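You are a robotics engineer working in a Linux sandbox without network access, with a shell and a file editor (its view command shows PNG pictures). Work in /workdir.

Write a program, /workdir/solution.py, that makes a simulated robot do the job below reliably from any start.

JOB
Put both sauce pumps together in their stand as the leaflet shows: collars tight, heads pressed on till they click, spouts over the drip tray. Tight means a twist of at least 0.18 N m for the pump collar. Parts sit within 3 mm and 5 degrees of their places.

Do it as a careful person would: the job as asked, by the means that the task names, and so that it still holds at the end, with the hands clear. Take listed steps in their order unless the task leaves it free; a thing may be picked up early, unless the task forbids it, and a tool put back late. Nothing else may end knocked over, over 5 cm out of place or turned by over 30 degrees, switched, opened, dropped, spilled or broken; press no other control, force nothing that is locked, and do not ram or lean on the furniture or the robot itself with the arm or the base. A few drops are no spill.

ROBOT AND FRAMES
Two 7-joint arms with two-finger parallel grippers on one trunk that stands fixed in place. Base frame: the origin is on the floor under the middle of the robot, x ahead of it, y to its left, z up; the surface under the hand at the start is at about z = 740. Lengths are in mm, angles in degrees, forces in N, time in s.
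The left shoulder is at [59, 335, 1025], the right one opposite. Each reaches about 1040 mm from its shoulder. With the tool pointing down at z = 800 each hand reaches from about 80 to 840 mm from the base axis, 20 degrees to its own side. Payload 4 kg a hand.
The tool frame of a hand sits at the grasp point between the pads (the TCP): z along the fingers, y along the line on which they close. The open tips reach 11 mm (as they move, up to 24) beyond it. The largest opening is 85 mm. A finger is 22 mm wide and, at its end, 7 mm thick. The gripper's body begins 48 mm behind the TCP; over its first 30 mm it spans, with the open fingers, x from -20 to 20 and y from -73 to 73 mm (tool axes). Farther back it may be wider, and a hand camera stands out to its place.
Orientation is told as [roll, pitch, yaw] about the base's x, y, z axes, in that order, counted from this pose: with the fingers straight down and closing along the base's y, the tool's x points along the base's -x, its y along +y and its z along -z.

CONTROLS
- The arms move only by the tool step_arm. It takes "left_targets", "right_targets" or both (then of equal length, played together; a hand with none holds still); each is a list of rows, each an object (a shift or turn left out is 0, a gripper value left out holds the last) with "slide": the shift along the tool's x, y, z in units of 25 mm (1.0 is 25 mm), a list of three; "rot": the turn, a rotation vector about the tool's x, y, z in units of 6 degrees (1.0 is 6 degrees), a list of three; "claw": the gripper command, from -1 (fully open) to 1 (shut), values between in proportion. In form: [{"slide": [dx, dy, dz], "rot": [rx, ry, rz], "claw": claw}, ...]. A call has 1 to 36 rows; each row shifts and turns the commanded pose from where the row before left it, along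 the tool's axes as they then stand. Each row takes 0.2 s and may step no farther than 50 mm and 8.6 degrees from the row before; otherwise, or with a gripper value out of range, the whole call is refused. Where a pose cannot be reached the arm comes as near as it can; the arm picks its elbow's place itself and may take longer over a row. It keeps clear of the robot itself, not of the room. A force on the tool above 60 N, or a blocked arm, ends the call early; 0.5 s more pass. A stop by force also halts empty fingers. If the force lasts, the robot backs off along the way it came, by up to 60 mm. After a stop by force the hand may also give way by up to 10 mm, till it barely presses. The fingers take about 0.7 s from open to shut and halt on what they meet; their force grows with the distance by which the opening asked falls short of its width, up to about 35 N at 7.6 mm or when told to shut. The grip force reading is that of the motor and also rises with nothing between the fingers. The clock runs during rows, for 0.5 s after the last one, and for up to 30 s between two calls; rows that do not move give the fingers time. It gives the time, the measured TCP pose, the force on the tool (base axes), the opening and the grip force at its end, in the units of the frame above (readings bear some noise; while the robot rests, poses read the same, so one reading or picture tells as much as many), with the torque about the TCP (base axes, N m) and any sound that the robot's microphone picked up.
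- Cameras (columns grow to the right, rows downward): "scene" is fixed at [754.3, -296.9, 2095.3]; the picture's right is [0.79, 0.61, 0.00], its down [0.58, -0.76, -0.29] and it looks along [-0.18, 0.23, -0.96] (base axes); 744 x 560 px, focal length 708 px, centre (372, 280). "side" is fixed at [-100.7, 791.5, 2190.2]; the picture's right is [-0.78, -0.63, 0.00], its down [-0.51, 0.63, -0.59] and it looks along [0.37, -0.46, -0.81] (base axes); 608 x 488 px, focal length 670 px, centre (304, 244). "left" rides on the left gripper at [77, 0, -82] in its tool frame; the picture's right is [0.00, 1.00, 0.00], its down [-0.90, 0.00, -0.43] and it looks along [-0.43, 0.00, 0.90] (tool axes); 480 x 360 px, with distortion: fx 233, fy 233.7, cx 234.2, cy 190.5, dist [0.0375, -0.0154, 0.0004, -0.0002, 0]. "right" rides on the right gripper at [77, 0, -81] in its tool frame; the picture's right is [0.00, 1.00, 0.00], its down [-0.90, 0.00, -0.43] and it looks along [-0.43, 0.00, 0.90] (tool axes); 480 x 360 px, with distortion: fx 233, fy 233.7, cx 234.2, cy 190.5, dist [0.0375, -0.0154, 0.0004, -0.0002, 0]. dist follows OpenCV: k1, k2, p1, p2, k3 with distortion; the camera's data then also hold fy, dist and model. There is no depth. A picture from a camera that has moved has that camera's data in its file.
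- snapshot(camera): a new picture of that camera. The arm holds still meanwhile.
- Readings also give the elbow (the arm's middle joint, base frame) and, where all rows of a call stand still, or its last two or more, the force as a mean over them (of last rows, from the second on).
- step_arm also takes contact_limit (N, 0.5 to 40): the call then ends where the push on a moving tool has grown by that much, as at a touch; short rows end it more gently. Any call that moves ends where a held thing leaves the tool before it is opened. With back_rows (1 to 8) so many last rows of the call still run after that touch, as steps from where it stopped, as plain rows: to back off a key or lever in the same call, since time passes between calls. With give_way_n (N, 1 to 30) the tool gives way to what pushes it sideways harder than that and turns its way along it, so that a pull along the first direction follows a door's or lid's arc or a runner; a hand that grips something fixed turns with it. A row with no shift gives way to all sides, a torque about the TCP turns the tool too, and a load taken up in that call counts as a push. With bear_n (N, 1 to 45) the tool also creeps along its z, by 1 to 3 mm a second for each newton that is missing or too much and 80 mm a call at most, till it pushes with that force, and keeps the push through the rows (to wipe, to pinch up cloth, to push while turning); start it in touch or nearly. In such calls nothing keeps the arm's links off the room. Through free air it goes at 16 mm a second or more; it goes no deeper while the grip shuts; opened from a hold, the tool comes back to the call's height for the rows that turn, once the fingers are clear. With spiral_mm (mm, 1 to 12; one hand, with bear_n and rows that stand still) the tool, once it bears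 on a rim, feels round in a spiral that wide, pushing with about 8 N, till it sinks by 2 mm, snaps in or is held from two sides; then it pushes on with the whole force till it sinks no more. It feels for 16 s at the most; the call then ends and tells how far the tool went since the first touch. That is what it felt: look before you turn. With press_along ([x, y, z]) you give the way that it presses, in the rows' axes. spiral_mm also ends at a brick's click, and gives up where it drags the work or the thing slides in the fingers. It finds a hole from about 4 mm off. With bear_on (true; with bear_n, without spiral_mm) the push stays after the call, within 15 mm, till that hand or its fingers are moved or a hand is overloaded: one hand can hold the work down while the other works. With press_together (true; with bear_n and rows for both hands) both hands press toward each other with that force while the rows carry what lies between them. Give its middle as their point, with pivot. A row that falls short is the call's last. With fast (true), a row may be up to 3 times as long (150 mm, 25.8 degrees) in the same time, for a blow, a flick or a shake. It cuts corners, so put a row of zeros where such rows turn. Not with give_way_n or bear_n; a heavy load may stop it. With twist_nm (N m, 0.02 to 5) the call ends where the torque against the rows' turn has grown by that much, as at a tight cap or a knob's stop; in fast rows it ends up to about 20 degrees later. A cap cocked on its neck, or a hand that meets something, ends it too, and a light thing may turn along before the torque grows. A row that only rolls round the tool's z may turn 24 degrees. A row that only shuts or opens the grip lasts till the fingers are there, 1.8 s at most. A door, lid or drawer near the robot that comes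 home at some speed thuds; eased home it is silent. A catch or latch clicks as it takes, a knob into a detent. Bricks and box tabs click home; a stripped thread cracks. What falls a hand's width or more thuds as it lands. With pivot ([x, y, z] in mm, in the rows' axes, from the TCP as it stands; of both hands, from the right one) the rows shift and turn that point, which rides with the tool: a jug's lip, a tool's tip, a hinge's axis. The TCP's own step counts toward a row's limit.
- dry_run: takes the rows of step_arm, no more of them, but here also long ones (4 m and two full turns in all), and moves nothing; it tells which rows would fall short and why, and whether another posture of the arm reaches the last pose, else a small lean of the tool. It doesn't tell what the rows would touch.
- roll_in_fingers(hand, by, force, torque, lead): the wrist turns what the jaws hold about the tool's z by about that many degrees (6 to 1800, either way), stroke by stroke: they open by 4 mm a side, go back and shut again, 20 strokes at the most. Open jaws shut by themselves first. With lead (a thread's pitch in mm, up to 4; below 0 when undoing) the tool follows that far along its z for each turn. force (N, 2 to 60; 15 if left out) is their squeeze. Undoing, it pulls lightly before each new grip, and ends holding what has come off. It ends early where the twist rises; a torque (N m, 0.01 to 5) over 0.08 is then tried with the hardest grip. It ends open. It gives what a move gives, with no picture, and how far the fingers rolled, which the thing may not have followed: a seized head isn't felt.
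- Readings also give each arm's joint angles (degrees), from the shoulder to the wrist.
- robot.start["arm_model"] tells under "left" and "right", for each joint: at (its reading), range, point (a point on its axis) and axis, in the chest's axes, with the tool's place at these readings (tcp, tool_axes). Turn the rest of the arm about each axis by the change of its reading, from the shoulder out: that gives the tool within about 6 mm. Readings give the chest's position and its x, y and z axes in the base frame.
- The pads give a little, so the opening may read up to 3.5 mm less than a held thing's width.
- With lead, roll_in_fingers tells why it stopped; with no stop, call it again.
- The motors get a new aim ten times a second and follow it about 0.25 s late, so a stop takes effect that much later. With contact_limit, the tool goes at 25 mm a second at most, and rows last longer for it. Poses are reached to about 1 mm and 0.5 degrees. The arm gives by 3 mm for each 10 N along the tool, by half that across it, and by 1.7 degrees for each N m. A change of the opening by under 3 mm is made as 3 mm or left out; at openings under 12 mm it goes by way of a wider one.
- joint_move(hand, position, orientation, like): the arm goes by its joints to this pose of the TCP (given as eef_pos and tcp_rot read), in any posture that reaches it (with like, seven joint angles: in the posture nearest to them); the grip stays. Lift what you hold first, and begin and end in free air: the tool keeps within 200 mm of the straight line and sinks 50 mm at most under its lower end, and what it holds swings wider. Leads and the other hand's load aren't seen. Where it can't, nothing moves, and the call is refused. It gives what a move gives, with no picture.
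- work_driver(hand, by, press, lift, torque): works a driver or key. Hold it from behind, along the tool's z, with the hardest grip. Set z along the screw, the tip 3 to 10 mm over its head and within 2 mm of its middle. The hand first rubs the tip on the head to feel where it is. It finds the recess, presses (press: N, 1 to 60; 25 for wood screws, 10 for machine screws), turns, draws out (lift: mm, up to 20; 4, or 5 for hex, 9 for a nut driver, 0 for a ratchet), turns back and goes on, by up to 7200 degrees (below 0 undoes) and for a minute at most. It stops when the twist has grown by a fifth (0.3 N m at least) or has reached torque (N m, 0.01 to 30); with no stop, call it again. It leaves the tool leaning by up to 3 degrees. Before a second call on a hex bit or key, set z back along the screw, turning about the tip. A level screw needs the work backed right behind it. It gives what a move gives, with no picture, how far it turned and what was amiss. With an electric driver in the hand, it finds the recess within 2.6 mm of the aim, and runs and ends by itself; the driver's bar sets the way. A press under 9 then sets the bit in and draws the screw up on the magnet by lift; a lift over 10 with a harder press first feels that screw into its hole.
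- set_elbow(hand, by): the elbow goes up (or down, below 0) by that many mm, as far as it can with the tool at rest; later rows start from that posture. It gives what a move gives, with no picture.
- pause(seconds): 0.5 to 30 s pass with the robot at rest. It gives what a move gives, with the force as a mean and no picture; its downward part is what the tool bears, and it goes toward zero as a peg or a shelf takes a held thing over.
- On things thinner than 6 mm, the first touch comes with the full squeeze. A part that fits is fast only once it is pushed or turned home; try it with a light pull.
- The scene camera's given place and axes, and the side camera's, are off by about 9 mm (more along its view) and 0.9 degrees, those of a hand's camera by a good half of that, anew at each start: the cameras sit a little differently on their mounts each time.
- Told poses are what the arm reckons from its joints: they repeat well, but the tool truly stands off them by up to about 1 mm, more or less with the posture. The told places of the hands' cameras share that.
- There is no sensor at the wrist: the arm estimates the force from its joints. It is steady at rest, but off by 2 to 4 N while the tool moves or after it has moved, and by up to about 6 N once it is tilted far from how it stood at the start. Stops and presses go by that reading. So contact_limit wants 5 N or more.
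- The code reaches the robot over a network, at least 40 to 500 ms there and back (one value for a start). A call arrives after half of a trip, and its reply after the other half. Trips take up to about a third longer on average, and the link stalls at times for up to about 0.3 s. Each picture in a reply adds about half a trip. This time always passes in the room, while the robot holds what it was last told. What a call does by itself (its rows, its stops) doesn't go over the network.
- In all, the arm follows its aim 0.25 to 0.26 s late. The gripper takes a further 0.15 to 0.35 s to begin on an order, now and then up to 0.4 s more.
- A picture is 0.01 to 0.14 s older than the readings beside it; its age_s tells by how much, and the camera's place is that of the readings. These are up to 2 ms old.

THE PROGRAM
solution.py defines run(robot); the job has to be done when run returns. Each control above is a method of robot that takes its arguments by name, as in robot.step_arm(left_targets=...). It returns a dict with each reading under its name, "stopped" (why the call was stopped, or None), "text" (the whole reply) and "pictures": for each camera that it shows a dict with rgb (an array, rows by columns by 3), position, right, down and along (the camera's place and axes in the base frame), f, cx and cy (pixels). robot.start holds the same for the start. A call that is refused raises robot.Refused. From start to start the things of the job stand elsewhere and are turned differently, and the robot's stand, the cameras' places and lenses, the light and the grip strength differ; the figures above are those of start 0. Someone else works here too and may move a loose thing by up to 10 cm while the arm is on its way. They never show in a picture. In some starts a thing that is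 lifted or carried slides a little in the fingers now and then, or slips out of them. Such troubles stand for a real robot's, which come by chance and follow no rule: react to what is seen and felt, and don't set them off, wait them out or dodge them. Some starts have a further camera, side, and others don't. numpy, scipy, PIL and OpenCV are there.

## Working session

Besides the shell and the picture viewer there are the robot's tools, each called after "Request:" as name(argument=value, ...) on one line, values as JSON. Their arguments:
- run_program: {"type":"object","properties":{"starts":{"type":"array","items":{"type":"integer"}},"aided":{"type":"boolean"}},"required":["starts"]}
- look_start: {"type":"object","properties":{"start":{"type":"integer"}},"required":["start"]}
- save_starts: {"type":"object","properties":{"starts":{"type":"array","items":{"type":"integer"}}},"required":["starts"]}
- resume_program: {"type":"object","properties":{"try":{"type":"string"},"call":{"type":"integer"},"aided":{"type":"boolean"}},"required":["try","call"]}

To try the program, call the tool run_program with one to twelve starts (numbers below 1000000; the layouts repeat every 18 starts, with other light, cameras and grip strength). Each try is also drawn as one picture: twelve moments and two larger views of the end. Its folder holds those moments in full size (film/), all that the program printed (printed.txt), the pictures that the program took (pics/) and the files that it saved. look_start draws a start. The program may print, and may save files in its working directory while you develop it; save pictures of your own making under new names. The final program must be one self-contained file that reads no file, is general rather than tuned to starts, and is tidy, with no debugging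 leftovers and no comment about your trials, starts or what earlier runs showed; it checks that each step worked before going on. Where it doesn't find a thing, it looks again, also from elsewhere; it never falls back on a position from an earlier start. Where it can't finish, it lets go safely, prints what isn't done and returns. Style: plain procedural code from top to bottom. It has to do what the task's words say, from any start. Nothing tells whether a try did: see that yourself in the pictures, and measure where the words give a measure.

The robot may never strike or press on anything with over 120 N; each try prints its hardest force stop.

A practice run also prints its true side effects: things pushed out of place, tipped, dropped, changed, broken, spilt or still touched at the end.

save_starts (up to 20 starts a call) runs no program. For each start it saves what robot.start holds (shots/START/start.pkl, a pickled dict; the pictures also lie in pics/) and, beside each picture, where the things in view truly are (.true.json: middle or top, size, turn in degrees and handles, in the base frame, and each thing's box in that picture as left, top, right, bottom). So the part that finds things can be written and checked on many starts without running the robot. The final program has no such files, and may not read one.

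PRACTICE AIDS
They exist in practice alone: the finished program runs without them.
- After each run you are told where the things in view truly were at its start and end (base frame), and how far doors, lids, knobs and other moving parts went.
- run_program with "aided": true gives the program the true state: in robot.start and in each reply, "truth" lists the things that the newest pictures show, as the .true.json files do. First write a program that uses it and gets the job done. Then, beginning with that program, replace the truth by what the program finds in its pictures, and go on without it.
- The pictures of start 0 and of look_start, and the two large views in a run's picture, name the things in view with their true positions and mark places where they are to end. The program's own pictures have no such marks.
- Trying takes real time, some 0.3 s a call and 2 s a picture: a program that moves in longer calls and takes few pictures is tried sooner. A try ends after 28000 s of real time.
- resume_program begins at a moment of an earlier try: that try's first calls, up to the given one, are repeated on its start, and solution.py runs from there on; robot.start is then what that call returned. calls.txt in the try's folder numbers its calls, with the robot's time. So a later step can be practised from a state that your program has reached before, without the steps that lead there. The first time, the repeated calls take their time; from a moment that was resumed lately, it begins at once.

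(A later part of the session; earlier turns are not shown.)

```bash
cd /workdir && wc -l src/*.py && cat src/e_find.py
```

```text
   76 src/a_base.py
  129 src/b_arm.py
  177 src/c_shape.py
  179 src/d_see.py
  361 src/e_find.py
  381 src/f_plan.py
  732 src/g_job.py
 2035 total

# ---------------------------------------------------------------- colours

# Each material's red against green, blue against green and brightness, as logarithms and
# relative to the wood of the table; then the spreads of the three.
PAINTS = {
    'wood': [(0, 0, 0, 0.04, 0.07, 0.4)],
    'mat': [(-0.32, 0.38, 0, 0.022, 0.022, 0.45)],
    'grey': [(-0.235, 0.335, -0.3, 0.022, 0.025, 0.9), (-0.235, 0.33, -1.7, 0.06, 0.06, 0.5)],
    'cream': [(-0.21, 0.28, 0.25, 0.025, 0.03, 0.45)],
    'red': [(1.3, 0.35, -1.9, 0.45, 0.25, 0.7), (0.3, 0.33, -0.7, 0.3, 0.07, 0.5)],
    'brown': [(0.33, -0.08, -1.5, 0.14, 0.12, 0.6), (-0.03, 0.2, -0.8, 0.1, 0.07, 0.4)],
    'blue': [(-0.75, 0.85, -0.5, 0.22, 0.2, 0.5)],
}
wood = {}       # the table's colour in each camera
backdrop = []   # views of the table with the parts left out


def balance_white(view):
    light = np.log(view['rgb'][:230:2, ::2].reshape(-1, 3) + 4.0)
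    red, green, blue = light.T
    light = light[(red - green > 0.1) & (green - blue > 0.25) & (green > 3.6)]
    wood[view['hand']] = np.median(light - light[:, 1:2], 0) + np.median(light[:, 1])


def leave_out(view, solids):
    """Marks the pixels of these solids, given by their corners in the base frame, as showing nothing."""
    free = np.ones_like(paints(view)['any'])
    for corners in apply(inv(camera(view)), solids).reshape(-1, 8, 3):
        if corners[:, 2].max() > 20:
            cv2.fillConvexPoly(free, cv2.convexHull(np.int32(project(view, corners) / 2)), 0)
    return dict(view, paints={name: free * share for name, share in paints(view).items()})


def paints(view):
    """For each material, how likely each pixel shows it (at half size); 'any' is 0 where the hand is in the way."""
    if 'paints' not in view:
        light = np.log(cv2.pyrDown(view['rgb'].astype(np.float32)) + 4) - wood[view['hand']]
        tint = light @ np.array([[1, 0, 0], [-1, -1, 1], [0, 1, 0]])
        likely = {name: sum((1 + (((tint - row[:3]) / row[3:]) ** 2).sum(2) / 4) ** -4 / np.prod(row[3:]) for row in rows)
                  for name, rows in PAINTS.items()}
        share = {name: (p / sum(likely.values())).astype(np.float32) for name, p in likely.items()}
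        share.update(any=np.ones_like(share['red']), ground=share['wood'] + share['mat'],
                     pale=share['grey'] + share['cream'] + 0.4 * share['brown'])
        share['any'][:3] = 0
        view['paints'] = {name: share[name] * share['any'] for name in ('any', 'ground', 'mat', 'red', 'brown', 'blue', 'pale')}
        view.update(leave_out(view, apply(view['tool'], view['fingers']['corners'])))
    return view['paints']


def paint_share(views, paint, points, shifts):
    """For each shift and point, the share of the views that show this material there."""
    found, seen = np.zeros((len(shifts), len(points)), np.float32), 0.2
    for view in views:
        pixels = shifted_pixels(view, points, shifts) / 2
        found = found + sample(paints(view)[paint], pixels)
        seen = seen + sample(paints(view)['any'], pixels)
    return found / seen


# ---------------------------------------------------------------- finding things

# Each kind's material, the turn about its z that changes nothing, and the ways it can lie (turns about x and y).
KINDS = {
    'stand': ('pale', 360, [(0, 0)]),
    'left mat': ('mat', 360, [(0, 0)]),
    'right mat': ('mat', 360, [(0, 0)]),
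    'strawberry jar': ('red', 180, [(0, 0), (90, 0), (0, 90), (180, 0)]),
    'chocolate jar': ('brown', 180, [(0, 0), (90, 0), (0, 90), (180, 0)]),
    'tray': ('pale', 180, [(0, 0), (90, 0), (180, 0)]),
    'lid': ('pale', 180, [(0, 0), (180, 0)]),
    'head': ('pale', 360, [(0, 0), (180, 0), (0, 76), (0, -76)]),
    'barrel': ('pale', 0, [(0, 0), (87, 0), (180, 0)]),
    'collar': ('pale', 0, [(0, 0), (90, 0), (180, 0)]),
    'plunger': ('pale', 0, [(0, 0), (84, 0)]),
    'ball': ('blue', 0, [(0, 0)]),
}
FLAT = ('stand', 'left mat', 'right mat')
things = []     # all that has been found, the stand first; a part that is in its place has 'placed'
BLURS = (1.5, 1.5, 1, 1, 0.7, 0.7)
FLUSH = (2, 2, 0.05, 0.02, 0.02, 2)     # the slack of a thing whose height is known and that stands straight
CELL, CORNER, FAR_CORNER = 5.0, np.array([180, -570, TABLE + 5]), (870, 540)    # the grid over the table
FARTHEST = 805  # how far ahead the hand cameras see the table well


def resting(kind, rest):
    """The pose of a thing that lies in this way with its middle over the origin."""
    thing = body(kind, turn(X, rest[0]) @ turn(Y, rest[1]))
    return shift(*-middle(thing)[:2], -bulk(thing)[:, 2].min()) @ thing['T']


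def surroundings(thing):
    """Points within a thing, and points just beside it as seen from above."""
    inside = apply(thing['T'], SHAPE[thing['kind']]['inside'])
    points = np.vstack([bulk(thing)[::3] + 11 * turn(Z, a)[:3, 0] for a in range(0, 360, 45)])
    points = points[cKDTree(bulk(thing)[:, :2]).query(points[:, :2])[0] > 8]
    return inside, spread(points)


def guesses(kind, rest, volume, count):
    """The poses at which the form of a kind best fills a volume of its material."""
    found = []
    margin = 44
    padded = np.pad(volume, ((0, 0), (margin, margin), (margin, margin)))
    layers, rows, columns = volume.shape
    pose = resting(kind, rest)
    inside, beside = surroundings(body(kind, pose))
    period = KINDS[kind][1] if rest[0] % 180 == rest[1] == 0 else 360
    radius = min(norm(inside[:, :2], axis=1).max(), 110)
    yaws = np.linspace(0, period, 1 + int(np.radians(period) * radius / 7), endpoint=False)
    for yaw in range(-10, 11, 2) if 'mat' in kind else yaws:
        score = np.zeros((rows, columns), np.float32)
        for points, weight in ((inside, 1 / 60), (beside, -0.6 / 60)):
            cells = np.rint(apply(turn(Z, yaw), points) / CELL).astype(int) + [margin, margin, 0]
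            score += weight * sum(padded[min(k, layers - 1), i:i + rows, j:j + columns] for i, j, k in cells)
        for i, j in np.argwhere((score >= cv2.dilate(score, np.ones((5, 5)))) & (score > max(0.15, 0.4 * score.max()))):
            found.append((score[i, j], shift(*CORNER + CELL * np.array([i, j, 0])) @ turn(Z, yaw) @ pose))
    kept, forms = [], []
    for _, pose in sorted(found, key=lambda f: -f[0])[:30 * count]:
        form = apply(pose, SHAPE[kind]['inside'])
        if len(kept) < count and all(norm(form - other, axis=1).mean() > 13 for other in forms):
            kept.append(body(kind, pose))
            forms.append(form)
    return kept


def showing(views, thing, most=4):
    """The views that show the thing best."""
    points = apply(thing['T'], SHAPE[thing['kind']]['inside'])
    shares = [sample(paints(v)['any'], shifted_pixels(v, points, np.zeros((1, 3))) / 2).mean() for v in views]
    worth = [share / norm(camera(v)[:3, 3] - points.mean(0)) for share, v in zip(shares, views)]
    return [views[i] for i in np.argsort(worth)[::-1][:most] if shares[i] > 0.3]


def colour_match(thing, views):
    inside, beside = (paint_share(views, KINDS[thing['kind']][0], p, np.zeros((1, 3))).mean() for p in surroundings(thing))
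    return inside - 0.5 * beside


def loose(some):
    return [t for t in some if not t.get('placed') and t['kind'] not in FLAT]


def overlap(thing, others):
    """Whether the thing would lie within one of the others or within the table."""
    points = apply(thing['T'], SHAPE[thing['kind']]['inside'])
    return points[:, 2].min() < TABLE - 4 or any(
        (clearance(SHAPE[o['kind']], apply(inv(o['T']), points)) < 0).mean() > (0.12 if loose([o]) else 0.35) for o in others)


def turned(thing, rotation):
    """The thing turned about its middle by a rotation vector of the base frame; a ball always counts as upright."""
    spin = turn(rotation, thing['kind'] != 'ball')
    return body(thing['kind'], shift(*middle(thing)) @ spin @ shift(*-middle(thing)) @ thing['T'])


def on_table(T):
    return frame(unit(T[:3, 0] * [1, 1, 0]), Z, (T[0, 3], T[1, 3], TABLE))


def ground(points, margin=0):
    """The height of the table, or of a mat or the stand's base on it that is taken as wider by margin, under each of the points."""
    heights = np.full(len(points), TABLE)
    for thing in things:
        if thing['kind'] in FLAT:
            half = SHAPE[thing['kind']]['half'][0]
            heights[(abs(apply(inv(thing['T']), points)[:, :2]) < half[:2] + margin).all(1)] = TABLE + 2 * half[2]
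    return heights


def would_topple(thing, others):
    """Whether the thing's middle lies beside all the points at which something bears it; a head's weight isn't in its middle."""
    points = bulk(thing)
    gaps = np.min([points[:, 2] - ground(points, 4)] + [clearance(SHAPE[o['kind']], apply(inv(o['T']), points)) for o in others], 0)
    feet = cv2.convexHull(np.float32(points[gaps < max(gaps.min(), 0) + 2.2, :2]))
    return thing['kind'] != 'head' and cv2.pointPolygonTest(feet, middle(thing)[:2], True) < -6


def fit_loose(thing, views, slack, others):
    """Fits a loose thing. Where it can, it rests on the table or a mat, and level unless it lies across a mat's edge."""
    kind, support = thing['kind'], fit(thing, views, BLURS, slack, others)
    up = thing['T'][2, :3]
    level = turned(thing, np.degrees(np.cross(thing['T'][:3, :3] @ np.rint(up), Z)))
    heights, under = bulk(level)[:, 2] - bulk(level)[:, 2].min(), ground(bulk(level))
    base = under.min() if kind == 'head' else ground(middle(level)[None])
    flat = (abs(up).max() if KINDS[kind][1] == 180 else abs(up[2])) > (0.97 if kind == 'tray' else 0.99)
    flat = flat and (base + heights + 1 > under).all()
    rested = level if flat and kind != 'ball' else body(kind, thing['T'])
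    feet, doubt = (middle(rested)[None] - 7 * Z, 7) if kind == 'ball' else (bulk(rested), 3)
    height = min((min(feet[:, 2] - ground(feet, margin)) for margin in (0, -doubt, doubt)), key=abs)
    ray = middle(rested) - camera(views[0])[:3, 3]
    if abs(height) < 9:
        rested['T'] = shift(*-height * ray / ray[2]) @ rested['T']
        resting_support = fit(rested, views, BLURS[1:], FLUSH if flat else (2, 2, 0.1, 1, 1, 2), others)
        if resting_support > support - 0.15:
            thing.update(rested)
            return resting_support
    return support - 0.1


def neighbours(thing, reach, but=None):
    return [t for t in things if t is not thing and t is not but and norm(middle(t) - middle(thing)) < reach]


def settle(tries, views, reach=9):
    """Of rough poses of a thing, the one that the views bear out best after a fit."""
    shifts = lattice(np.linspace(-reach, reach, 11), np.linspace(-reach, reach, 11), (-5, 0, 5))
    ranked = []
    for thing in tries:
        scores = edge_scores(thing, showing(views, thing), shifts)
        ranked.append((scores.max(), body(thing['kind'], shift(*shifts[scores.argmax()]) @ thing['T'])))
    best = dict(score=0, edges=0)
    for _, thing in sorted(ranked, key=lambda r: -r[0])[:4]:
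        seen_in, near = showing(views, thing), neighbours(thing, 150)
        if not seen_in:
            continue
        if thing['kind'] in FLAT:
            support = fit(thing, seen_in, BLURS, (4, 4, 0.3, 0.05, 0.05, 4), near, on_table(thing['T']))
        else:
            support = fit_loose(thing, seen_in, (4, 4, 4, 4, 4, 4), near) - 0.25 * would_topple(thing, near)
        before = paint_share(backdrop, KINDS[thing['kind']][0], surroundings(thing)[0], np.zeros((1, 3))).mean()
        before *= np.clip(edge_scores(thing, showing(backdrop, thing), np.zeros((1, 3)), near)[0] / 0.25, 0, 1)
        enough = min(thing['edges'] / (40 if thing['kind'] == 'ball' else 120), 1)
        thing['score'] = 0 if overlap(thing, near) else enough * (support + 0.3 * colour_match(thing, seen_in) - 0.5 * before)
        best = max(best, thing, key=lambda t: t['score'])
    return best


def wobbles(thing, size):
    """The thing turned both ways and, unless it always lies flat, tilted to six sides."""
    if thing['kind'] in FLAT:
        return [turned(thing, a * Z) for a in np.linspace(-size, size, 10) / 3]
    return [turned(thing, size * axis) for axis in [turn(Z, a)[:3, 0] for a in range(0, 360, 60)] + [Z / 2, -Z / 2]]


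def lookalikes(thing):
    """The thing turned over in the ways that leave its outline much the same."""
    x, y = thing['T'][:3, :2].T
    return [turned(thing, rotation) for rotation in [180 * x, 180 * y] + [90 * x, -90 * x] * ('jar' in thing['kind'])]


def polish(best, views):
    for _ in range(3):
        better = settle(wobbles(best, 7), views, 6) if best['score'] else best
        if better['score'] < best['score'] + 0.03:
            break
        best = better
    return best


def disc(size):
    return cv2.getStructuringElement(cv2.MORPH_ELLIPSE, (size, size))


def paint_volume(views, paint, layers=22):
    """The share of a material in a grid over the table: layers, then x, then y."""
    rows, columns = (np.arange(a, b, CELL) for a, b in zip(CORNER, FAR_CORNER))
    shifts = lattice(CORNER[2] + CELL * np.arange(layers), rows, [0])[:, [1, 2, 0]]
    return paint_share(views, paint, lattice([0], columns, [0]), shifts).reshape(layers, len(rows), -1)


def footprints(shape_of_map):
    """A map of the table with 1 where a known part stands, or the stand as long as there is no backdrop."""
    covered = np.zeros(shape_of_map, np.uint8)
    for other in things:
        if other['kind'] not in FLAT[0 if backdrop else 1:]:
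            cv2.fillConvexPoly(covered, cv2.convexHull(np.int32(np.rint((bulk(other) - CORNER)[:, 1::-1] / CELL))), 1)
    return covered


def table_edges(views):
    """The grid cells of the table's near, right and left edges."""
    bare = paint_volume(views, 'ground', 1)[0] > 0.6
    near = np.argmax(bare.mean(1) > 0.4)
    across = np.flatnonzero(np.convolve(bare[near:near + 80].mean(0) > 0.4, np.ones(7), 'same') > 3.5)
    return near, across[0], across[-1]


def clutter_map(views):
    """Where something big that is no part of the job stands on the table."""
    bare = np.max([paint_volume([v], 'ground', 1)[0] for v in views], 0) > 0.5
    covered = np.uint8(~bare & (cv2.dilate(footprints(bare.shape), disc(5)) == 0))
    return covered & cv2.dilate(cv2.morphologyEx(covered, cv2.MORPH_OPEN, disc(19)), disc(11))


def worth(thing, belief=1):
    """How much speaks for a find; belief (up to 1) tells how likely it is to lie otherwise than upright."""
    return thing['score'] and max(thing['score'] - 0.45, 0.001) * thing['edges'] ** 0.5 * (1 if thing['T'][2, 2] > 0.7 else belief)


def search(kind, volume, views, belief):
    """The best find of a kind in a volume of its material."""
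    volume = volume * (1 - footprints(volume.shape[1:]))
    if 'mat' in kind:
        volume *= SIDE[kind.split()[0]] * np.arange(CORNER[1], FAR_CORNER[1], CELL) > 0
    upright, *fallen = KINDS[kind][2]
    tries = guesses(kind, upright, volume, 6 if kind in FLAT else 40)
    best = polish(settle(tries, views), views)

    def better(others):
        return max(best, polish(settle(others, views), views), key=lambda t: worth(t, belief))

    if best['score'] < 0.8 and kind != 'ball':
        best = better([t for thing in tries[:8] for t in wobbles(thing, 22 if kind == 'collar' else 13)])
    for rest in fallen:
        if best['score'] - 0.45 < 0.6 * belief:
            best = better(guesses(kind, rest, volume, 10))
    return better(lookalikes(best)) if best['score'] and best['T'][2, 2] < 0.7 else best


def edge_density(view):
    density = cv2.GaussianBlur(cv2.pyrDown(norm(view['lines'], axis=2)), (0, 0), 2)
    return dict(view, paints=dict(paints(view), edges=density * paints(view)['any']))


def unexplained(view, but=None):
    """The view without the edges of the known things."""
    unknown = np.ones(view['rgb'].shape[:2], np.uint8)
    for thing in (t for t in things if t is not but):
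        for pixel in visible_edges(view, thing, neighbours(thing, 200, but))[1]:
            cv2.circle(unknown, np.rint(pixel).astype(int), 2, 0, -1)
    return dict(view, lines=view['lines'] * unknown[..., None], unknown=unknown)


def suspects(views, count):
    """The places with the most edges that are new and belong to no known thing."""
    now, before = (paint_volume([edge_density(v) for v in some], 'edges') for some in (map(unexplained, views), backdrop))
    new = cv2.GaussianBlur((now - before).clip(0).max(0), (0, 0), 3) * room['open']
    peaks = np.argwhere((new >= cv2.dilate(new, disc(21))) & (new > 0))
    return [CORNER + CELL * np.r_[peak, 0] for peak in sorted(peaks, key=lambda peak: -new[tuple(peak)])[:count]]


def attitudes(kind):
    """Poses over the origin in which a part may lie or lean."""
    period, rests = KINDS[kind][1:]
    leans = [np.add(rest, lean) for rest in rests for lean in ((0, 0), (20, 0), (-20, 0), (0, 20), (0, -20))]
    for rest in leans if period else lattice(range(0, 181 * (kind != 'ball') + 1, 15), [0]):
        straight = rest[0] % 180 == rest[1] == 0
        for yaw in range(0, (period or 1) if straight else 360, 12):
            yield turn(Z, yaw) @ resting(kind, rest)


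def evidence(thing):
    return thing['score'] and (thing['score'] - 0.35) * thing['edges']


def comb(kind, place, views, tries):
    """The best find of a kind round a place, by its edges alone; tries are poses that are already thought of."""
    views = [unexplained(v) for v in views]
    blurred = [dict(v, lines=cv2.GaussianBlur(v['lines'], (0, 0), 2), unknown=1 + v['unknown'])
               for v in showing(views, body(kind, shift(*place)), 3)]
    on_stand = clearance(SHAPE['stand'], apply(inv(things[0]['T']), place[None]))[0] < 30
    shifts = lattice(range(-44, 45, 4), range(-44, 45, 4), (1, 9) + (45, 90) * int(on_stand))
    ranked = []
    for pose in attitudes(kind):
        thing = body(kind, shift(*place[:2], TABLE) @ pose)
        scores = edge_scores(thing, blurred, shifts, most=50)
        ranked.append((scores.max(), body(kind, shift(*shifts[scores.argmax()]) @ thing['T'])))
    more = [thing for _, thing in sorted(ranked, key=lambda r: -r[0])[:60] if not overlap(thing, neighbours(thing, 150))]
    best = polish(max((settle(some, views, 6) for some in (tries, more[:8], more[8:16], more[16:24])), key=evidence), views)
    return max(best, polish(settle(lookalikes(best), views), views), key=evidence) if best['score'] else best
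```

```bash
cd /workdir && cat src/g_job.py
```

```text
# ---------------------------------------------------------------- looking

STEPS = ('jar', 'lid', 'barrel', 'ball', 'plunger', 'collar', 'head')      # for each pump; the tray comes last
NEEDED = ['left mat', 'right mat', 'strawberry jar', 'chocolate jar', 'tray'] + \
         [kind for kind in ('lid', 'head', 'collar', 'barrel', 'plunger', 'ball') for _ in range(2)]
pumps = [dict(sauce='strawberry'), dict(sauce='chocolate')]     # each gains the parts that are in their places
dropped = []    # the parts that have fallen from the fingers
put_off = []    # missing parts that are not needed yet and may lie hidden under others
last_seen = {}  # for each kind, the part that was last lost sight of
alarms = []     # where a part has seemed gone; one that is found at such a place again was only hard to see


def look(hand):
    if held.get('hand') == hand:
        held['part']['T'] = tool(hand) @ held['sits']
    view = make_view(robot.snapshot(camera=hand)['pictures'][hand], hand, tool(hand), reading[hand + '_width'])
    if hand not in wood:
        balance_white(view)
    return view


def look_from(hand, T):
    travel(hand, raised(T, carried(hand)[1], travel_level()))
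    return look(hand)


def forget(thing):
    last_seen[thing['kind']] = thing
    things[:] = [t for t in things if t is not thing]


def find_stand(hand):
    for x, z in ((540, 1100), (440, 1100), (620, 1080)):
        view = look_from(hand, camera_over(x, 10 * SIDE[hand], z, 180, 20))
        tries = guesses('stand', (0, 0), paint_volume([view], 'pale', 10), 8)
        support, T = max([spot(body('stand', on_table(t['T'])), view) for t in tries] + [(0, None)], key=lambda s: s[0])
        if support > 0.5:
            ray = T[:3, 3] - camera(view)[:3, 3]
            return dict(body('stand', on_table(shift(*ray * (TABLE - T[2, 3]) / ray[2]) @ T)), placed=True)
    raise GiveUp('the stand was not found')


def calibrate_cameras():
    """Finds the stand and, on it, how the hand cameras sit on their mounts."""
    take_turn('left')
    stand = find_stand('left')
    things.append(stand)
    views = []
    for hand in HANDS:
        take_turn(hand)
        s = SIDE[hand]
        views.append(look_from(hand, camera_over(540, 10 * s, 1100, 180, 20)))
        for roll, z in ((-110 * s, 930), (0, 900), (110 * s, 930)):
            views.append(look_from(hand, pose_with_roll(hand, np.r_[stand['T'][:2, 3], z], -Z, roll) @ shift(-20)))
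    for view in views:
        view['support'], T = spot(stand, view)
        view['own'] = inv(camera(view)) @ stand['T'] @ inv(T) @ camera(view)
    views = [v for v in views if v['support'] > 0.45]
    if any(sum(v['hand'] == hand for v in views) < 2 for hand in HANDS):
        raise GiveUp('the stand was not seen well enough to set the cameras')
    calibrate(views, stand)
    stand['T'] = on_table(stand['T'])
    aim.update({hand: bias[hand] @ aim[hand] for hand in HANDS})
    return stand


def survey(hand, again):
    """Pictures of this hand's side of the table; each time again from somewhat other places."""
    take_turn(hand)
    set_fingers(hand, 85)
    s = SIDE[hand]
    dx, dy = [(0, 0), (-45, -50), (35, -30)][again % 3]
    return [look_from(hand, camera_over(x + dx, (y + dy) * s, z, yaw, lean)) for x, y, z, yaw, lean in (
        (520, 30, 1080, 180, 20), (600, 170, 1040, 180, 25), (600, 320, 1040, 180, 25), (580, 300, 1040, -90 * s, 22),
        (420, 300, 1040, -90 * s, 22), (340, 250, 1040, 180, 10), (430, 160, 1040, 180, 18))]


def map_room(views):
    """Notes the wall at the table's right edge and what else stands on the table."""
    near, right, left = table_edges(views)
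    top = np.zeros_like(paint_volume(views[:1], 'any', 1)[0], np.uint8)
    top[near + 3:, right + 3:left - 2] = 1
    clutter = clutter_map(views)
    room['near'], room['wall'] = CORNER[0] + CELL * near, CORNER[1] + CELL * right - 6
    room['open'] = cv2.dilate(top, disc(15)) * (1 - clutter * top)
    room['open'][int((FARTHEST - CORNER[0]) / CELL):] = 0
    inward = CELL * cv2.distanceTransform(clutter * top, cv2.DIST_L2, 3)[::2, ::2]
    room['clutter'] = np.array([CORNER + [2 * CELL * i, 2 * CELL * j, z] for i, j in np.argwhere((inward > 0) & (inward < 90))
                                for z in 30 + 4 * inward[i, j] - np.array([0, 15, 30])]).reshape(-1, 3)


def least_score(kind):
    """How well the views have to bear out a part that is there; a plunger's edges are faint."""
    return 0.33 if kind == 'plunger' else 0.42


def refit(thing, views, reach=5, but=None):
    """Fits a thing near where it is thought to be. False if the views show that place without it, None if they hide it."""
    views = showing(views, thing)
    near = neighbours(thing, 260, but)
    seen = sum(len(visible_edges(v, thing, near)[0]) for v in views)
    if seen < 12 or seen < 0.3 * sum(len(visible_edges(v, thing)[0]) for v in views) and not thing.get('placed'):
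        return None
    shifts = lattice(np.linspace(-reach, reach, 11), np.linspace(-reach, reach, 11), [0])
    scores = edge_scores(thing, views, shifts, near) - 0.05 * norm(shifts, axis=1) / reach
    found = body(thing['kind'], shift(*shifts[scores.argmax()]) @ thing['T'])
    if thing.get('placed'):
        support = fit(found, views, BLURS, FLUSH, near, thing['T'])
    else:
        support = fit_loose(found, views, (2, 2, 1.5, 2, 2, 2), near)
    thing['score'] = support + 0.3 * colour_match(found, views)
    if thing['score'] < (0.33 if thing.get('placed') else least_score(thing['kind'])):
        return False
    thing['T'] = found['T']
    return True


def wrong_way_up(part, views):
    """Whether the views show the other end than was thought of a dropped part whose ends are alike in outline; corrects that."""
    name = part['kind'].split()[-1]
    least = {'jar': 0.2, 'collar': 0.33, 'tray': 0.13}.get(name)
    if part['kind'] not in dropped or not least or abs(part['T'][2, 2]) < 0.8:
        return False
    turned_over = part['T'] @ shift(z=SHAPE[part['kind']]['bulk'][:, 2].max()) @ turn(X, 180)
    top = body('top of ' + name, max(part['T'], turned_over, key=lambda T: T[2, 2]))
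    if (fit(top, views, [0.7], FLUSH) > least) == (part['T'][2, 2] > 0) or top['edges'] < 15:
        return False
    part['T'] = turned_over
    return True


def follow_stand(hand, view):
    """Tells whether the stand has been moved, and if so notes the new place of it and of all that is in it."""
    stand, seen, here = things[0], dict(things[0]), aim[hand]
    if refit(seen, [view], 2, but=stand) is None or seen['score'] > 0.73:
        return False
    free = OTHER[hand] if held else hand
    take_turn(free)
    views = [look_from(free, camera_over(np.clip(stand['T'][0, 3] + dx, 400, 600), stand['T'][1, 3], 1080, 180, 20)) for dx in (-30, 40)]
    take_turn(hand)
    travel(hand, here)
    shifts = lattice(range(-111, 112, 3), range(-111, 112, 3), [0])
    tries = [body('stand', stand['T'] @ turn(Z, yaw)) for yaw in range(-20, 21, 2)]
    scores = np.array([edge_scores(t, views, shifts, most=150) for t in tries])
    i, j = np.unravel_index(scores.argmax(), scores.shape)
    found = body('stand', shift(*shifts[j]) @ tries[i]['T'])
    if fit(found, views, (2,) + BLURS, FLUSH) < 0.4 or norm(motion(inv(stand['T']) @ found['T'])) < 4:
        return False
    change = found['T'] @ inv(stand['T'])
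    for thing in things:
        if thing.get('placed'):
            thing['T'] = change @ thing['T']
    return True


def missing():
    kinds = list(NEEDED)
    for thing in things[1:]:
        kinds.remove(thing['kind'])
    return kinds


def find(kind, views, volumes):
    """The best find of a kind by its colour; volumes keeps what has been worked out from these views."""
    paint = KINDS[kind][0]
    if paint not in volumes:
        volumes[paint] = (paint_volume(views, paint) - paint_volume(backdrop, paint)).clip(0) * room['open']
    return search(kind, volumes[paint], views, 0.9 if dropped else 0.6)


def first_survey():
    """Maps the table and finds the parts, from further places too while some are missing."""
    views = []
    for again, least in enumerate((0.57, 0.5, 0.45)):
        if missing():
            views += survey('right', again) + survey('left', again)
            map_room(views)
            volumes = {}
            for kind in missing():
                found = find(kind, views, volumes)
                if found['score'] > least:
                    things.append(found)
            map_room(views)
    if missing():
        raise GiveUp('not found: ' + ', '.join(missing()))
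    parts = np.vstack([apply(t['T'], SHAPE[t['kind']]['corners']) for t in things if t['kind'] not in FLAT])
    for view in views[:14]:
        view = leave_out(view, parts)
        backdrop.append(dict(view, lines=view['lines'] * cv2.resize(view['paints']['any'], view['rgb'].shape[1::-1])[..., None]))


def examine(kind, place, views, tries, least):
    """Looks at a place from close by and from three sides, and adds the part of this kind that is there."""
    hand = 'left' if place[1] > 0 else 'right'
    take_turn(hand)
    set_fingers(hand, 85)
    over = np.r_[np.clip(place[:2], (330, -380), (660, 380)), travel_level() + 25]
    poses = [pose_with_roll(hand, over, -Z, roll) @ shift(-20) for roll in (-100, 0, 100)]
    views += [look_from(hand, T) for T in poses if gap_to_room(hand_model(72), T) > 15]
    found = comb(kind, place, views, tries)
    if found['score'] > least and evidence(found) > 15 and middle(found)[0] < FARTHEST:
        wrong_way_up(found, showing(views, found))
        things.append(found)


def look_for(kind, hand, rounds):
    """Looks over the table, this hand's side first, and closely at doubtful places, till no part of this kind is missing."""
    for again, least in enumerate((0.5, 0.46, 0.42)[:rounds]):
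        views = []
        for side in (hand, OTHER[hand]):
            if kind in missing():
                views += survey(side, again)
                for thing in loose(things):
                    if refit(thing, views) is False:
                        forget(thing)
                found = find(kind, views, {})
                if found['score'] > 0.62 and (kind == 'ball' or not dropped):
                    things.append(found)
                elif found['score'] > 0.3:
                    examine(kind, middle(found), views, [found], least)
        if rounds > 1 and kind in missing():
            examine(kind, np.r_[middle(last_seen[kind])[:2], CORNER[2]], views, [last_seen[kind]], least)
            for place in suspects(views, 3 + 2 * again):
                if kind in missing():
                    examine(kind, place, views, [], least)


# ---------------------------------------------------------------- handling

def let_go(hand, width, back=STANDOFF):
    if held.get('hand') == hand:
        held.clear()
    set_fingers(hand, min(width + OPENING, 85))
    move(hand, aim[hand] @ shift(z=-back))


def holding():
    return reading[held['hand'] + '_width'] > 3.5


def grasp(part, grip):
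    """Goes onto a part along the fingers and shuts them; tells whether it is in the hand."""
    hand, target = grip['hand'], part['T'] @ grip['T']
    move(hand, target @ shift(z=-30), target, contact_limit=7)
    if norm(tool(hand)[:3, 3] - target[:3, 3]) < 3 and abs(set_fingers(hand, 0) - grip['width']) < 3.5:
        held.update(grip, part=part, sits=inv(tool(hand)) @ part['T'])
        held['sits'][1, 3] -= apply(held['sits'], grip['point'])[1]
        return True
    misses.append(target)
    let_go(hand, grip['width'])
    return False


def pick(part, way):
    """Takes a part after two last looks; whatever has moved meanwhile is forgotten. Tells whether it is in the hand."""
    grip = way['grip']
    hand, part['T'] = grip['hand'], way['pose']
    take_turn(hand)
    set_fingers(hand, min(grip['width'] + OPENING, 85))
    travel(hand, way['empty'])
    views = []
    for nearer in (False, True):
        if nearer:
            move(hand, part['T'] @ grip['T'] @ shift(z=-STANDOFF + 15))
        views.append(look(hand))
        gone = [t for t in [part] + loose(neighbours(part, 130)) if refit(t if t is part else dict(t), views[-1:], but=t) is False
                and all(norm(middle(t) - place) > 4 for place in alarms)]
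        for thing in gone:
            alarms.append(middle(thing))
            forget(thing)
        if gone:
            return False
    refit(part, views, reach=1)
    if wrong_way_up(part, views):
        return False
    if not grasp(part, grip):
        forget(part)
        return False
    move(hand, shift(z=30) @ aim[hand], step=15)
    return True


def fit_in_hand(view):
    """Measures how the part sits in the fingers; the farther it seems to have slid, the clearer that has to show."""
    part, T = held['part'], view['tool']
    touch = T @ shift(*apply(held['sits'], held['point']))
    shifts = lattice(np.arange(-8, 8.1), [0], np.arange(-8, 13))
    slid = []
    for tilt in (0, -4, 4, -8, 8, -14, 14, -22, 22, -32, 32) if part['kind'] != 'ball' else (0,):
        swung = body(part['kind'], touch @ turn(Y, tilt) @ inv(touch) @ T @ held['sits'])
        doubts = 0.01 * norm(shifts, axis=1) + 0.003 * abs(tilt)
        scores = edge_scores(swung, [view], shifts @ T[:3, :3].T, most=120) - doubts
        i = scores.argmax()
        slid.append((scores[i], shift(*T[:3, :3] @ shifts[i]) @ swung['T'], 0.02 + 0.6 * doubts[i] + 0.15 * (part['kind'] == 'tray')))
    twists = (0, -2.5, 2.5, -5, 5) if part['kind'] in ('head', 'lid') else (0,)
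    tries = [(T @ held['sits'] @ turn(Z, twist), (0.6, 0.3, 0.3, 0.5, 1, 2), 0.1 * (twist != 0)) for twist in twists]
    tries += [(pose, (1, 0.3, 1, 0.5, 2, 2), doubt) for _, pose, doubt in sorted(slid, key=lambda s: -s[0])[:4]]
    usual = len(visible_edges(view, part)[0])
    best = dict(score=0.25)
    for pose, slack, doubt in tries:
        found = body(part['kind'], pose)
        support = fit(found, [view], (2, 2, 1.5, 1.5, 1, 1, 1), slack, about=touch)
        found['score'] = 0.25 + (support - 0.25) * min(found['edges'] / max(usual, 1), 1) - doubt
        best = max(best, found, key=lambda t: t['score'])
    part['score'] = best['score']
    if 'T' in best:
        part['T'], held['sits'] = best['T'], inv(T) @ best['T']


def way_from_here(pose, seated=False):
    """The cheapest way to bring the part to a pose with the grip that the hand now has on it."""
    grip = dict(held, T=inv(held['sits']))
    return cheapest(holds(held['part'], pose, {0: grip}, seated).get(0, []))


def put_down(way=None):
    """Lays the part in the hand down and lets go: the given way, else on a free place, else where it came from."""
    hand, part = held['hand'], held['part']
    if holding() and not way:
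        ways = [way_from_here(pose) for pose in itertools.islice(free_places(part), 60)]
        way = min(ways + [dict(part['taken'], price=1000)], key=lambda way: way['price'])
    if holding():
        travel(hand, way['loaded'])
< truncated lines 325-374 >
...12),
    'chocolate jar': ('stand', (POCKET_X, POCKET_Y, 45), 36.7, 0, 12),
    'lid': ('jar', (0, 0, 78), 6, 0, 2.7),
    'barrel': ('lid', (0, 0, 24), 85, 9, 12),
    'ball': ('barrel', (0, 0, 93), 83, 90, 3),
    'plunger': ('barrel', (0, 0, 93), 62, 0, 15),
    'collar': ('lid', (0, 0, 24), 11.4, 6, 8),
    'head': ('plunger', (0, 0, 102), 11, 4.5, 3.2),
    'tray': ('stand', (0, TRAY_Y, 12.2), 3.9, 0, 2.2),
}
FASTENED = ('collar', 'head')


def seat(kind, pump):
    """The pose of a part in its place."""
    into, mouth, depth = SEATS[kind][:3]
    facing = pump['jar' if kind == 'lid' else 'stand']['T'][:3, 0]
    return frame(unit(facing * [1, 1, 0]), Z, apply(pump[into]['T'], np.array(mouth, float)) - depth * Z)


def touch_up(thing, view):
    """Corrects the place of a seated part by a new view, if that shows it clearly and close to where it was."""
    found = dict(thing)
    if refit(found, [view], 2, but=thing) and found['score'] > 0.45:
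        change = motion(inv(thing['T']) @ found['T'])
        thing['T'] = thing['T'] @ nudge(change * (0.7 if norm(change[:3]) < 2.5 else 0.3))


def press(hand, **options):
    call('step_arm', **{hand + '_targets': [{}] * 8}, press_along=(-tool(hand)[2, :3]).tolist(), **options)
    aim[hand] = tool(hand)


def clicked():
    return any('snap' in text or 'click' in text for text in replies)


def insert(way, pump):
    """Sets the part in the hand into its place; tells whether it got there, or may have fallen in."""
    hand, kind = held['hand'], held['part']['kind']
    into, _, depth, early, leeway = SEATS[kind]
    over = 67 if kind == 'collar' else max(depth + 7, early + 5)

    def tool_at(height):
        place = seat(kind, pump)
        if kind == 'collar' and height > 22:
            place[:2, 3] = pump['plunger']['T'][:2, 3]
        return shift(z=height) @ place @ way['symmetry'] @ inv(held['sits'])

    def arrived():
        return holding() and tool(hand)[2, 3] - tool_at(early)[2, 3] < leeway

    travel(hand, way['loaded'])
    if not holding():
        return False
    view = look(hand)
    fit_in_hand(view)
    if follow_stand(hand, view) or angle(tool_at(0)[:3, 2], way['tool'][:3, 2]) > 8:
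        way = way_from_here(shift(z=early) @ seat(kind, pump), True)
        return way['price'] < np.inf and insert(way, pump)
    for name in [into] + ['plunger'] * (kind == 'collar'):
        touch_up(pump[name], view)
    entry = raised(tool_at(over), carried(hand)[1], travel_level())
    if kind == 'tray':
        entry = shift(*-45 * seat(kind, pump)[:3, 1]) @ tool_at(over + 6)
    move(hand, entry)
    for attempt in range(4):
        if holding():
            move(hand, tool_at(over))
        if not holding():
            dropped.append(kind)
            return kind not in FASTENED
        fit_in_hand(look(hand))
        heights = [over - 2] + [24, 20] * (kind == 'collar') + [early if kind in ('ball', 'barrel') else early - min(leeway, 7)]
        move(hand, *map(tool_at, heights), step=10, contact_limit=6)
        if attempt and holding() and not arrived():
            press(hand, bear_n=10, spiral_mm=3 + attempt)
        for force in (18, 24):
            if kind == 'head' and arrived() and not clicked():
                press(hand, bear_n=force)
        if arrived():
            return True
    if holding():
        move(hand, tool_at(over), entry)
    return False


def come_over(kind, pump, height, opening, across=Z):
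    """Brings the better hand to just over a point at a height over a part's foot, fingers straight down and closing across a direction.

    Returns the hand, its pose at the point and its view.
    """
    point = seat(kind, pump)[:3, 3] + height * Z
    choices = [(strain(hand, T) + norm(T - aim[hand]) / 100 + 2 * norm(T[:3, :3] - aim[hand][:3, :3]), hand, T) for hand in HANDS
               for T in (pose_with_roll(hand, point, -Z, roll) for roll in range(-60, 61, 15)) if abs(T[:3, 1] @ across) < 0.5]
    _, hand, T = min(choices, key=lambda c: c[0])
    take_turn(hand)
    set_fingers(hand, opening)
    travel(hand, shift(z=35) @ T)
    view = look(hand)
    return come_over(kind, pump, height, opening, across) if follow_stand(hand, view) else (hand, T, view)


def holds_twist(hand):
    """Turns on in small steps with the hardest grip; tells whether the twist grew to 0.3 N m."""
    twists = [reading[hand + '_torque'][2]]
    while len(twists) < 10 and twists[-1] < min(twists) + 0.3:
        call('step_arm', **{hand + '_targets': [{'rot': [0, 0, 0.25]}] * 2 + [{}]})
        twists.append(reading[hand + '_torque'][2])
    return twists[-1] >= min(twists) + 0.3


def tighten(pump):
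    """Screws the collar down; returns the hand that did so and whether the collar came tight."""
    hand, T, _ = come_over('collar', pump, 14 + fingertip(42), 42 + OPENING)
    tight = False
    for lower in (0, 4, 4, 4):
        if not tight:
            set_fingers(hand, 42 + OPENING)
            move(hand, shift(z=-lower) @ T, contact_limit=7)
            call('roll_in_fingers', hand=hand, by=900, force=15, torque=0.3, lead=3)
            tight = 'rose' in reading['text'] and set_fingers(hand, 0) > 38 and holds_twist(hand)
            aim[hand] = tool(hand)
    let_go(hand, 42)
    return hand, tight


def unscrew(pump):
    """Backs off a collar that has jammed short of its place."""
    hand, T, _ = come_over('collar', pump, 18 + fingertip(42), 42 + OPENING)
    move(hand, T, contact_limit=7)
    call('roll_in_fingers', hand=hand, by=-720, force=40, lead=-3)
    aim[hand] = tool(hand)
    let_go(hand, 42)


def press_home(pump):
    """Presses a head square with the flat of the shut fingertips, and harder while it has not clicked.

    Returns the hand that did so and whether the head was felt to be down.
    """
    hand, T, _ = come_over('head', pump, 26.3 + fingertip(0), 0)
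    move(hand, shift(z=10) @ T, T, step=10, contact_limit=6)
    press(hand, bear_n=14)
    for force in (20, 26, 32):
        if not clicked() and tool(hand)[2, 3] > T[2, 3] - 3.5:
            press(hand, bear_n=force)
    down = abs(tool(hand)[2, 3] - T[2, 3]) < 3.5
    let_go(hand, 40, 30)
    if clicked() and not down:
        raise GiveUp('a pump does not sit down in its jar')
    return hand, down


def ball_inside(hand, ball, pump):
    """Looks down the barrel for the ball's colour; where that is too dark to tell, whether the ball lies elsewhere."""
    T = pose_with_roll(hand, aim[hand][:3, 3], -Z, wrist_roll(hand, aim[hand]))
    view = look_from(hand, shift(*pump['barrel']['T'][:2, 3] - (T @ mount[hand])[:2, 3]) @ T)
    ball.update(T=seat('ball', pump), placed=True)
    if paint_share([view], 'blue', surroundings(ball)[0], np.zeros((1, 3))).mean() > 0.08:
        return True
    forget(ball)
    look_for('ball', hand, rounds=1)
    if 'ball' not in missing():
        return False
    things.append(ball)
    return True


def grille_shows(hand, tray):
    """Looks from above for the grain of the tray's grille; the empty recess has much the same outline, but is smooth."""
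    view = look_from(hand, pose_with_roll(hand, middle(tray), -Z, np.clip(wrist_roll(hand, aim[hand]), -70, 70)) @ shift(-25))
    grain = cv2.GaussianBlur(view['tensor'][..., ::2].sum(2), (0, 0), 1.5) ** 0.5
    columns, rows = np.rint(visible_edges(view, body('grille', tray['T']), neighbours(tray, 250))[1]).astype(int).T
    return len(rows) > 40 and np.percentile(grain[rows, columns], 30) > 0.035


def in_place(hand, part, pump):
    """Looks whether a part sits in its place, from other sides too if it seems not to; if not, it is loose where it was seen."""
    kind, views, new = part['kind'], [], []
    home = seat(kind, pump)
    centre = home @ shift(*SHAPE[kind]['middle'])
    # A barrel or plunger that is down is held straight; the border of the tray's grille would pass for a tilted edge.
    slack = (3, 3, 3) + {'barrel': (0.05, 0.05, 4), 'plunger': (0.05, 0.05, 4), 'tray': (0.05, 4, 4)}.get(kind, (4, 4, 4))
    least = 0.48 if kind == 'barrel' else least_score(kind)     # a lid's bare neck looks somewhat like a barrel's flange
    for roll in (None, -70, 70):
        part.update(T=home, placed=True, score=0)
        views.append(look_from(hand, pose_with_roll(hand, home[:3, 3], -Z, roll) @ shift(-20)) if roll else look(hand))
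        new.append(unexplained(views[-1], but=part))
        refit(part, new, 3)
        if kind != 'collar' and wrong_way_up(part, views):
            part.update(placed=False, score=1)
            return False
        tries = [body(kind, shift(z=z) @ home) for z in (0, 5)]
        for thing in tries:
            thing['score'] = fit(thing, new, BLURS, slack, neighbours(part, 200), about=centre) + 0.3 * colour_match(thing, new)
        free = max(tries, key=lambda t: t['score'])
        if free['score'] < part['score'] + 0.1:
            free = part
        off = motion(inv(home) @ free['T'])
        if part['score'] > least and norm(off[:3]) < 3 and norm(off[3:6 if KINDS[kind][1] else 5]) < 4:
            return True
    part.update(T=free['T'], score=free['score'], placed=False)
    return False


def finish(hand, part, pump):
    """Fastens a part that has been set in, where it needs that, and checks it; tells whether it is done."""
    kind, fast = part['kind'], False
    if kind == 'collar':
        hand, fast = tighten(pump)
    if kind == 'head':
        hand, fast = press_home(pump)
    if kind == 'ball':
        part['placed'] = ball_inside(hand, part, pump)
    elif in_place(hand, part, pump):
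        if kind in FASTENED and not fast:
            raise GiveUp('a %s did not come tight' % kind)
        if kind == 'tray' and not grille_shows(hand, part):
            part['placed'] = False
            forget(part)
    elif kind == 'collar' and part['score'] > 0.55 and 3 < (part['T'] - seat(kind, pump))[2, 3] < 10:
        unscrew(pump)
    elif fast:
        part.update(T=seat(kind, pump), placed=True)
    elif part['score'] < least_score(kind):
        forget(part)
    if part['placed']:
        pump[kind.split()[-1]] = part
    return part['placed']


def look_again(part, pump):
    """Finishes a part that is lost, or that seemed amiss and cannot be taken, if it sits in its place after all."""
    kind = part['kind']
    return finish(come_over(kind, pump, travel_level() + 10 - seat(kind, pump)[2, 3], 85)[0], part, pump)


def carry_out(plan, pump):
    """Takes a part and does with it what the plan says; tells whether it is now done."""
    hand, part = plan['start']['grip']['hand'], plan['part']
    part['taken'] = plan['start']
    if not pick(part, plan['start']):
        return False
    if plan.get('handover'):
        hand_over(plan['end'])
        put_down()
    elif plan.get('detour'):
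        put_down(plan['end'])
    elif holding() and insert(plan['end'], pump):
        part['T'] = tool(hand) @ held['sits']
        let_go(hand, held['width'])
        return finish(hand, part, pump)
    else:
        put_down()
    return False


def install(kind, pump):
    """Brings a part of this kind to its place in a pump, trying again till it is there."""
    hand, stuck = 'left', 0
    replies.clear()
    for _ in range(20):
        lost = next((lost for lost in missing() if lost == kind or lost not in put_off), None)
        if lost:
            look_for(lost, hand, 3 if lost == kind else 2)
            if lost == kind and lost in missing():
                things.append(body(kind, seat(kind, pump)))
                if kind not in FASTENED + ('ball',) and look_again(things[-1], pump):
                    return
                raise GiveUp('a %s is nowhere to be seen' % lost)
            put_off.extend(missing().count(lost) * [lost])
            continue
        parts = [t for t in loose(things) if t['kind'] == kind]
        in_the_way = [t for t in parts if norm(middle(t) - middle(body(kind, seat(kind, pump)))) < 25]
        plan = make_plan(in_the_way or parts, shift(z=SEATS[kind][3]) @ seat(kind, pump), -2 if stuck > 2 else 0.5)
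        if plan:
            hand = plan['start']['grip']['hand']
            if carry_out(plan, pump):
                return
            continue
        stuck += 1
        if stuck > 5:
            raise GiveUp('there is no way to bring the %s to its place' % kind)
        if not in_the_way:
            part = min(parts, key=lambda part: part['score'])
            if stuck > 1:
                drag_out(part)
            forget(part)
        elif look_again(in_the_way[0], pump):
            return
    raise GiveUp('the %s would not go into its place' % kind)


def aim_spout(pump):
    """Measures where a spout points, and turns the head till that is over the tray."""
    head = pump['head']
    for _ in range(3):
        hand, T, view = come_over('head', pump, 19 + fingertip(33.5), 33.5 + OPENING, head['T'][:3, 1])
        home, views, near = seat('head', pump), [view], neighbours(head, 200)
        tries = [body('head', home @ turn(Z, yaw)) for yaw in range(-60, 61, 2)]
        scores = [edge_scores(t, views, lattice((-1, 0, 1), (-1, 0, 1), [0]), near, 200).max() for t in tries]
        found = tries[np.argmax(scores - 0.001 * abs(np.arange(-60, 61, 2)))]
        fit(found, views, BLURS, FLUSH, near)
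        head['T'], yaw = found['T'], motion(inv(home) @ found['T'])[5]
        if abs(yaw) < 3:
            return
        if abs(T[:3, 1] @ head['T'][:3, 1]) < 0.7:
            if not move(hand, T, contact_limit=7) and set_fingers(hand, 0) > 30:
                move(hand, T @ turn(Z, yaw), twist_nm=0.5)
            let_go(hand, 33.5, 35)
    raise GiveUp('a spout does not point over the tray')


def prepare():
    for hand in HANDS:
        keep_elbow_up(hand)
    stand = calibrate_cameras()
    first_survey()
    for pump in pumps:
        pump['stand'] = stand


def assemble():
    for pump in pumps:
        install(pump['sauce'] + ' jar', pump)
    farther_first = sorted(pumps, key=lambda pump: -pump['jar']['T'][0, 3])
    for kind in STEPS[1:]:
        for pump in farther_first:
            install(kind, pump)
    install('tray', pumps[0])
    for pump in pumps:
        aim_spout(pump)


def withdraw():
    """Lays down what is still in a hand and brings both hands clear."""
    if held:
        put_down()
    for hand in sorted(HANDS, key=lambda hand: abs(aim[hand][1, 3])):
        park(hand)


def run(the_robot):
    global robot
    robot = the_robot
    reading.update(robot.start)
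    aim.update({hand: tool(hand) for hand in HANDS})
    try:
        prepare()
        assemble()
        print('Both pumps are put together.')
    except Exception as reason:
        left = ['%s of the %s pump' % (kind, pump['sauce']) for kind in STEPS for pump in pumps if kind not in pump]
        print('Stopped: %s. Not in place: %s.' % (reason, ', '.join(left + ['drip tray'] * ('tray' not in pumps[0])) or 'a spout'))
    try:
        withdraw()
    except Exception as reason:
        print('The hands are not clear: %s.' % reason)
```

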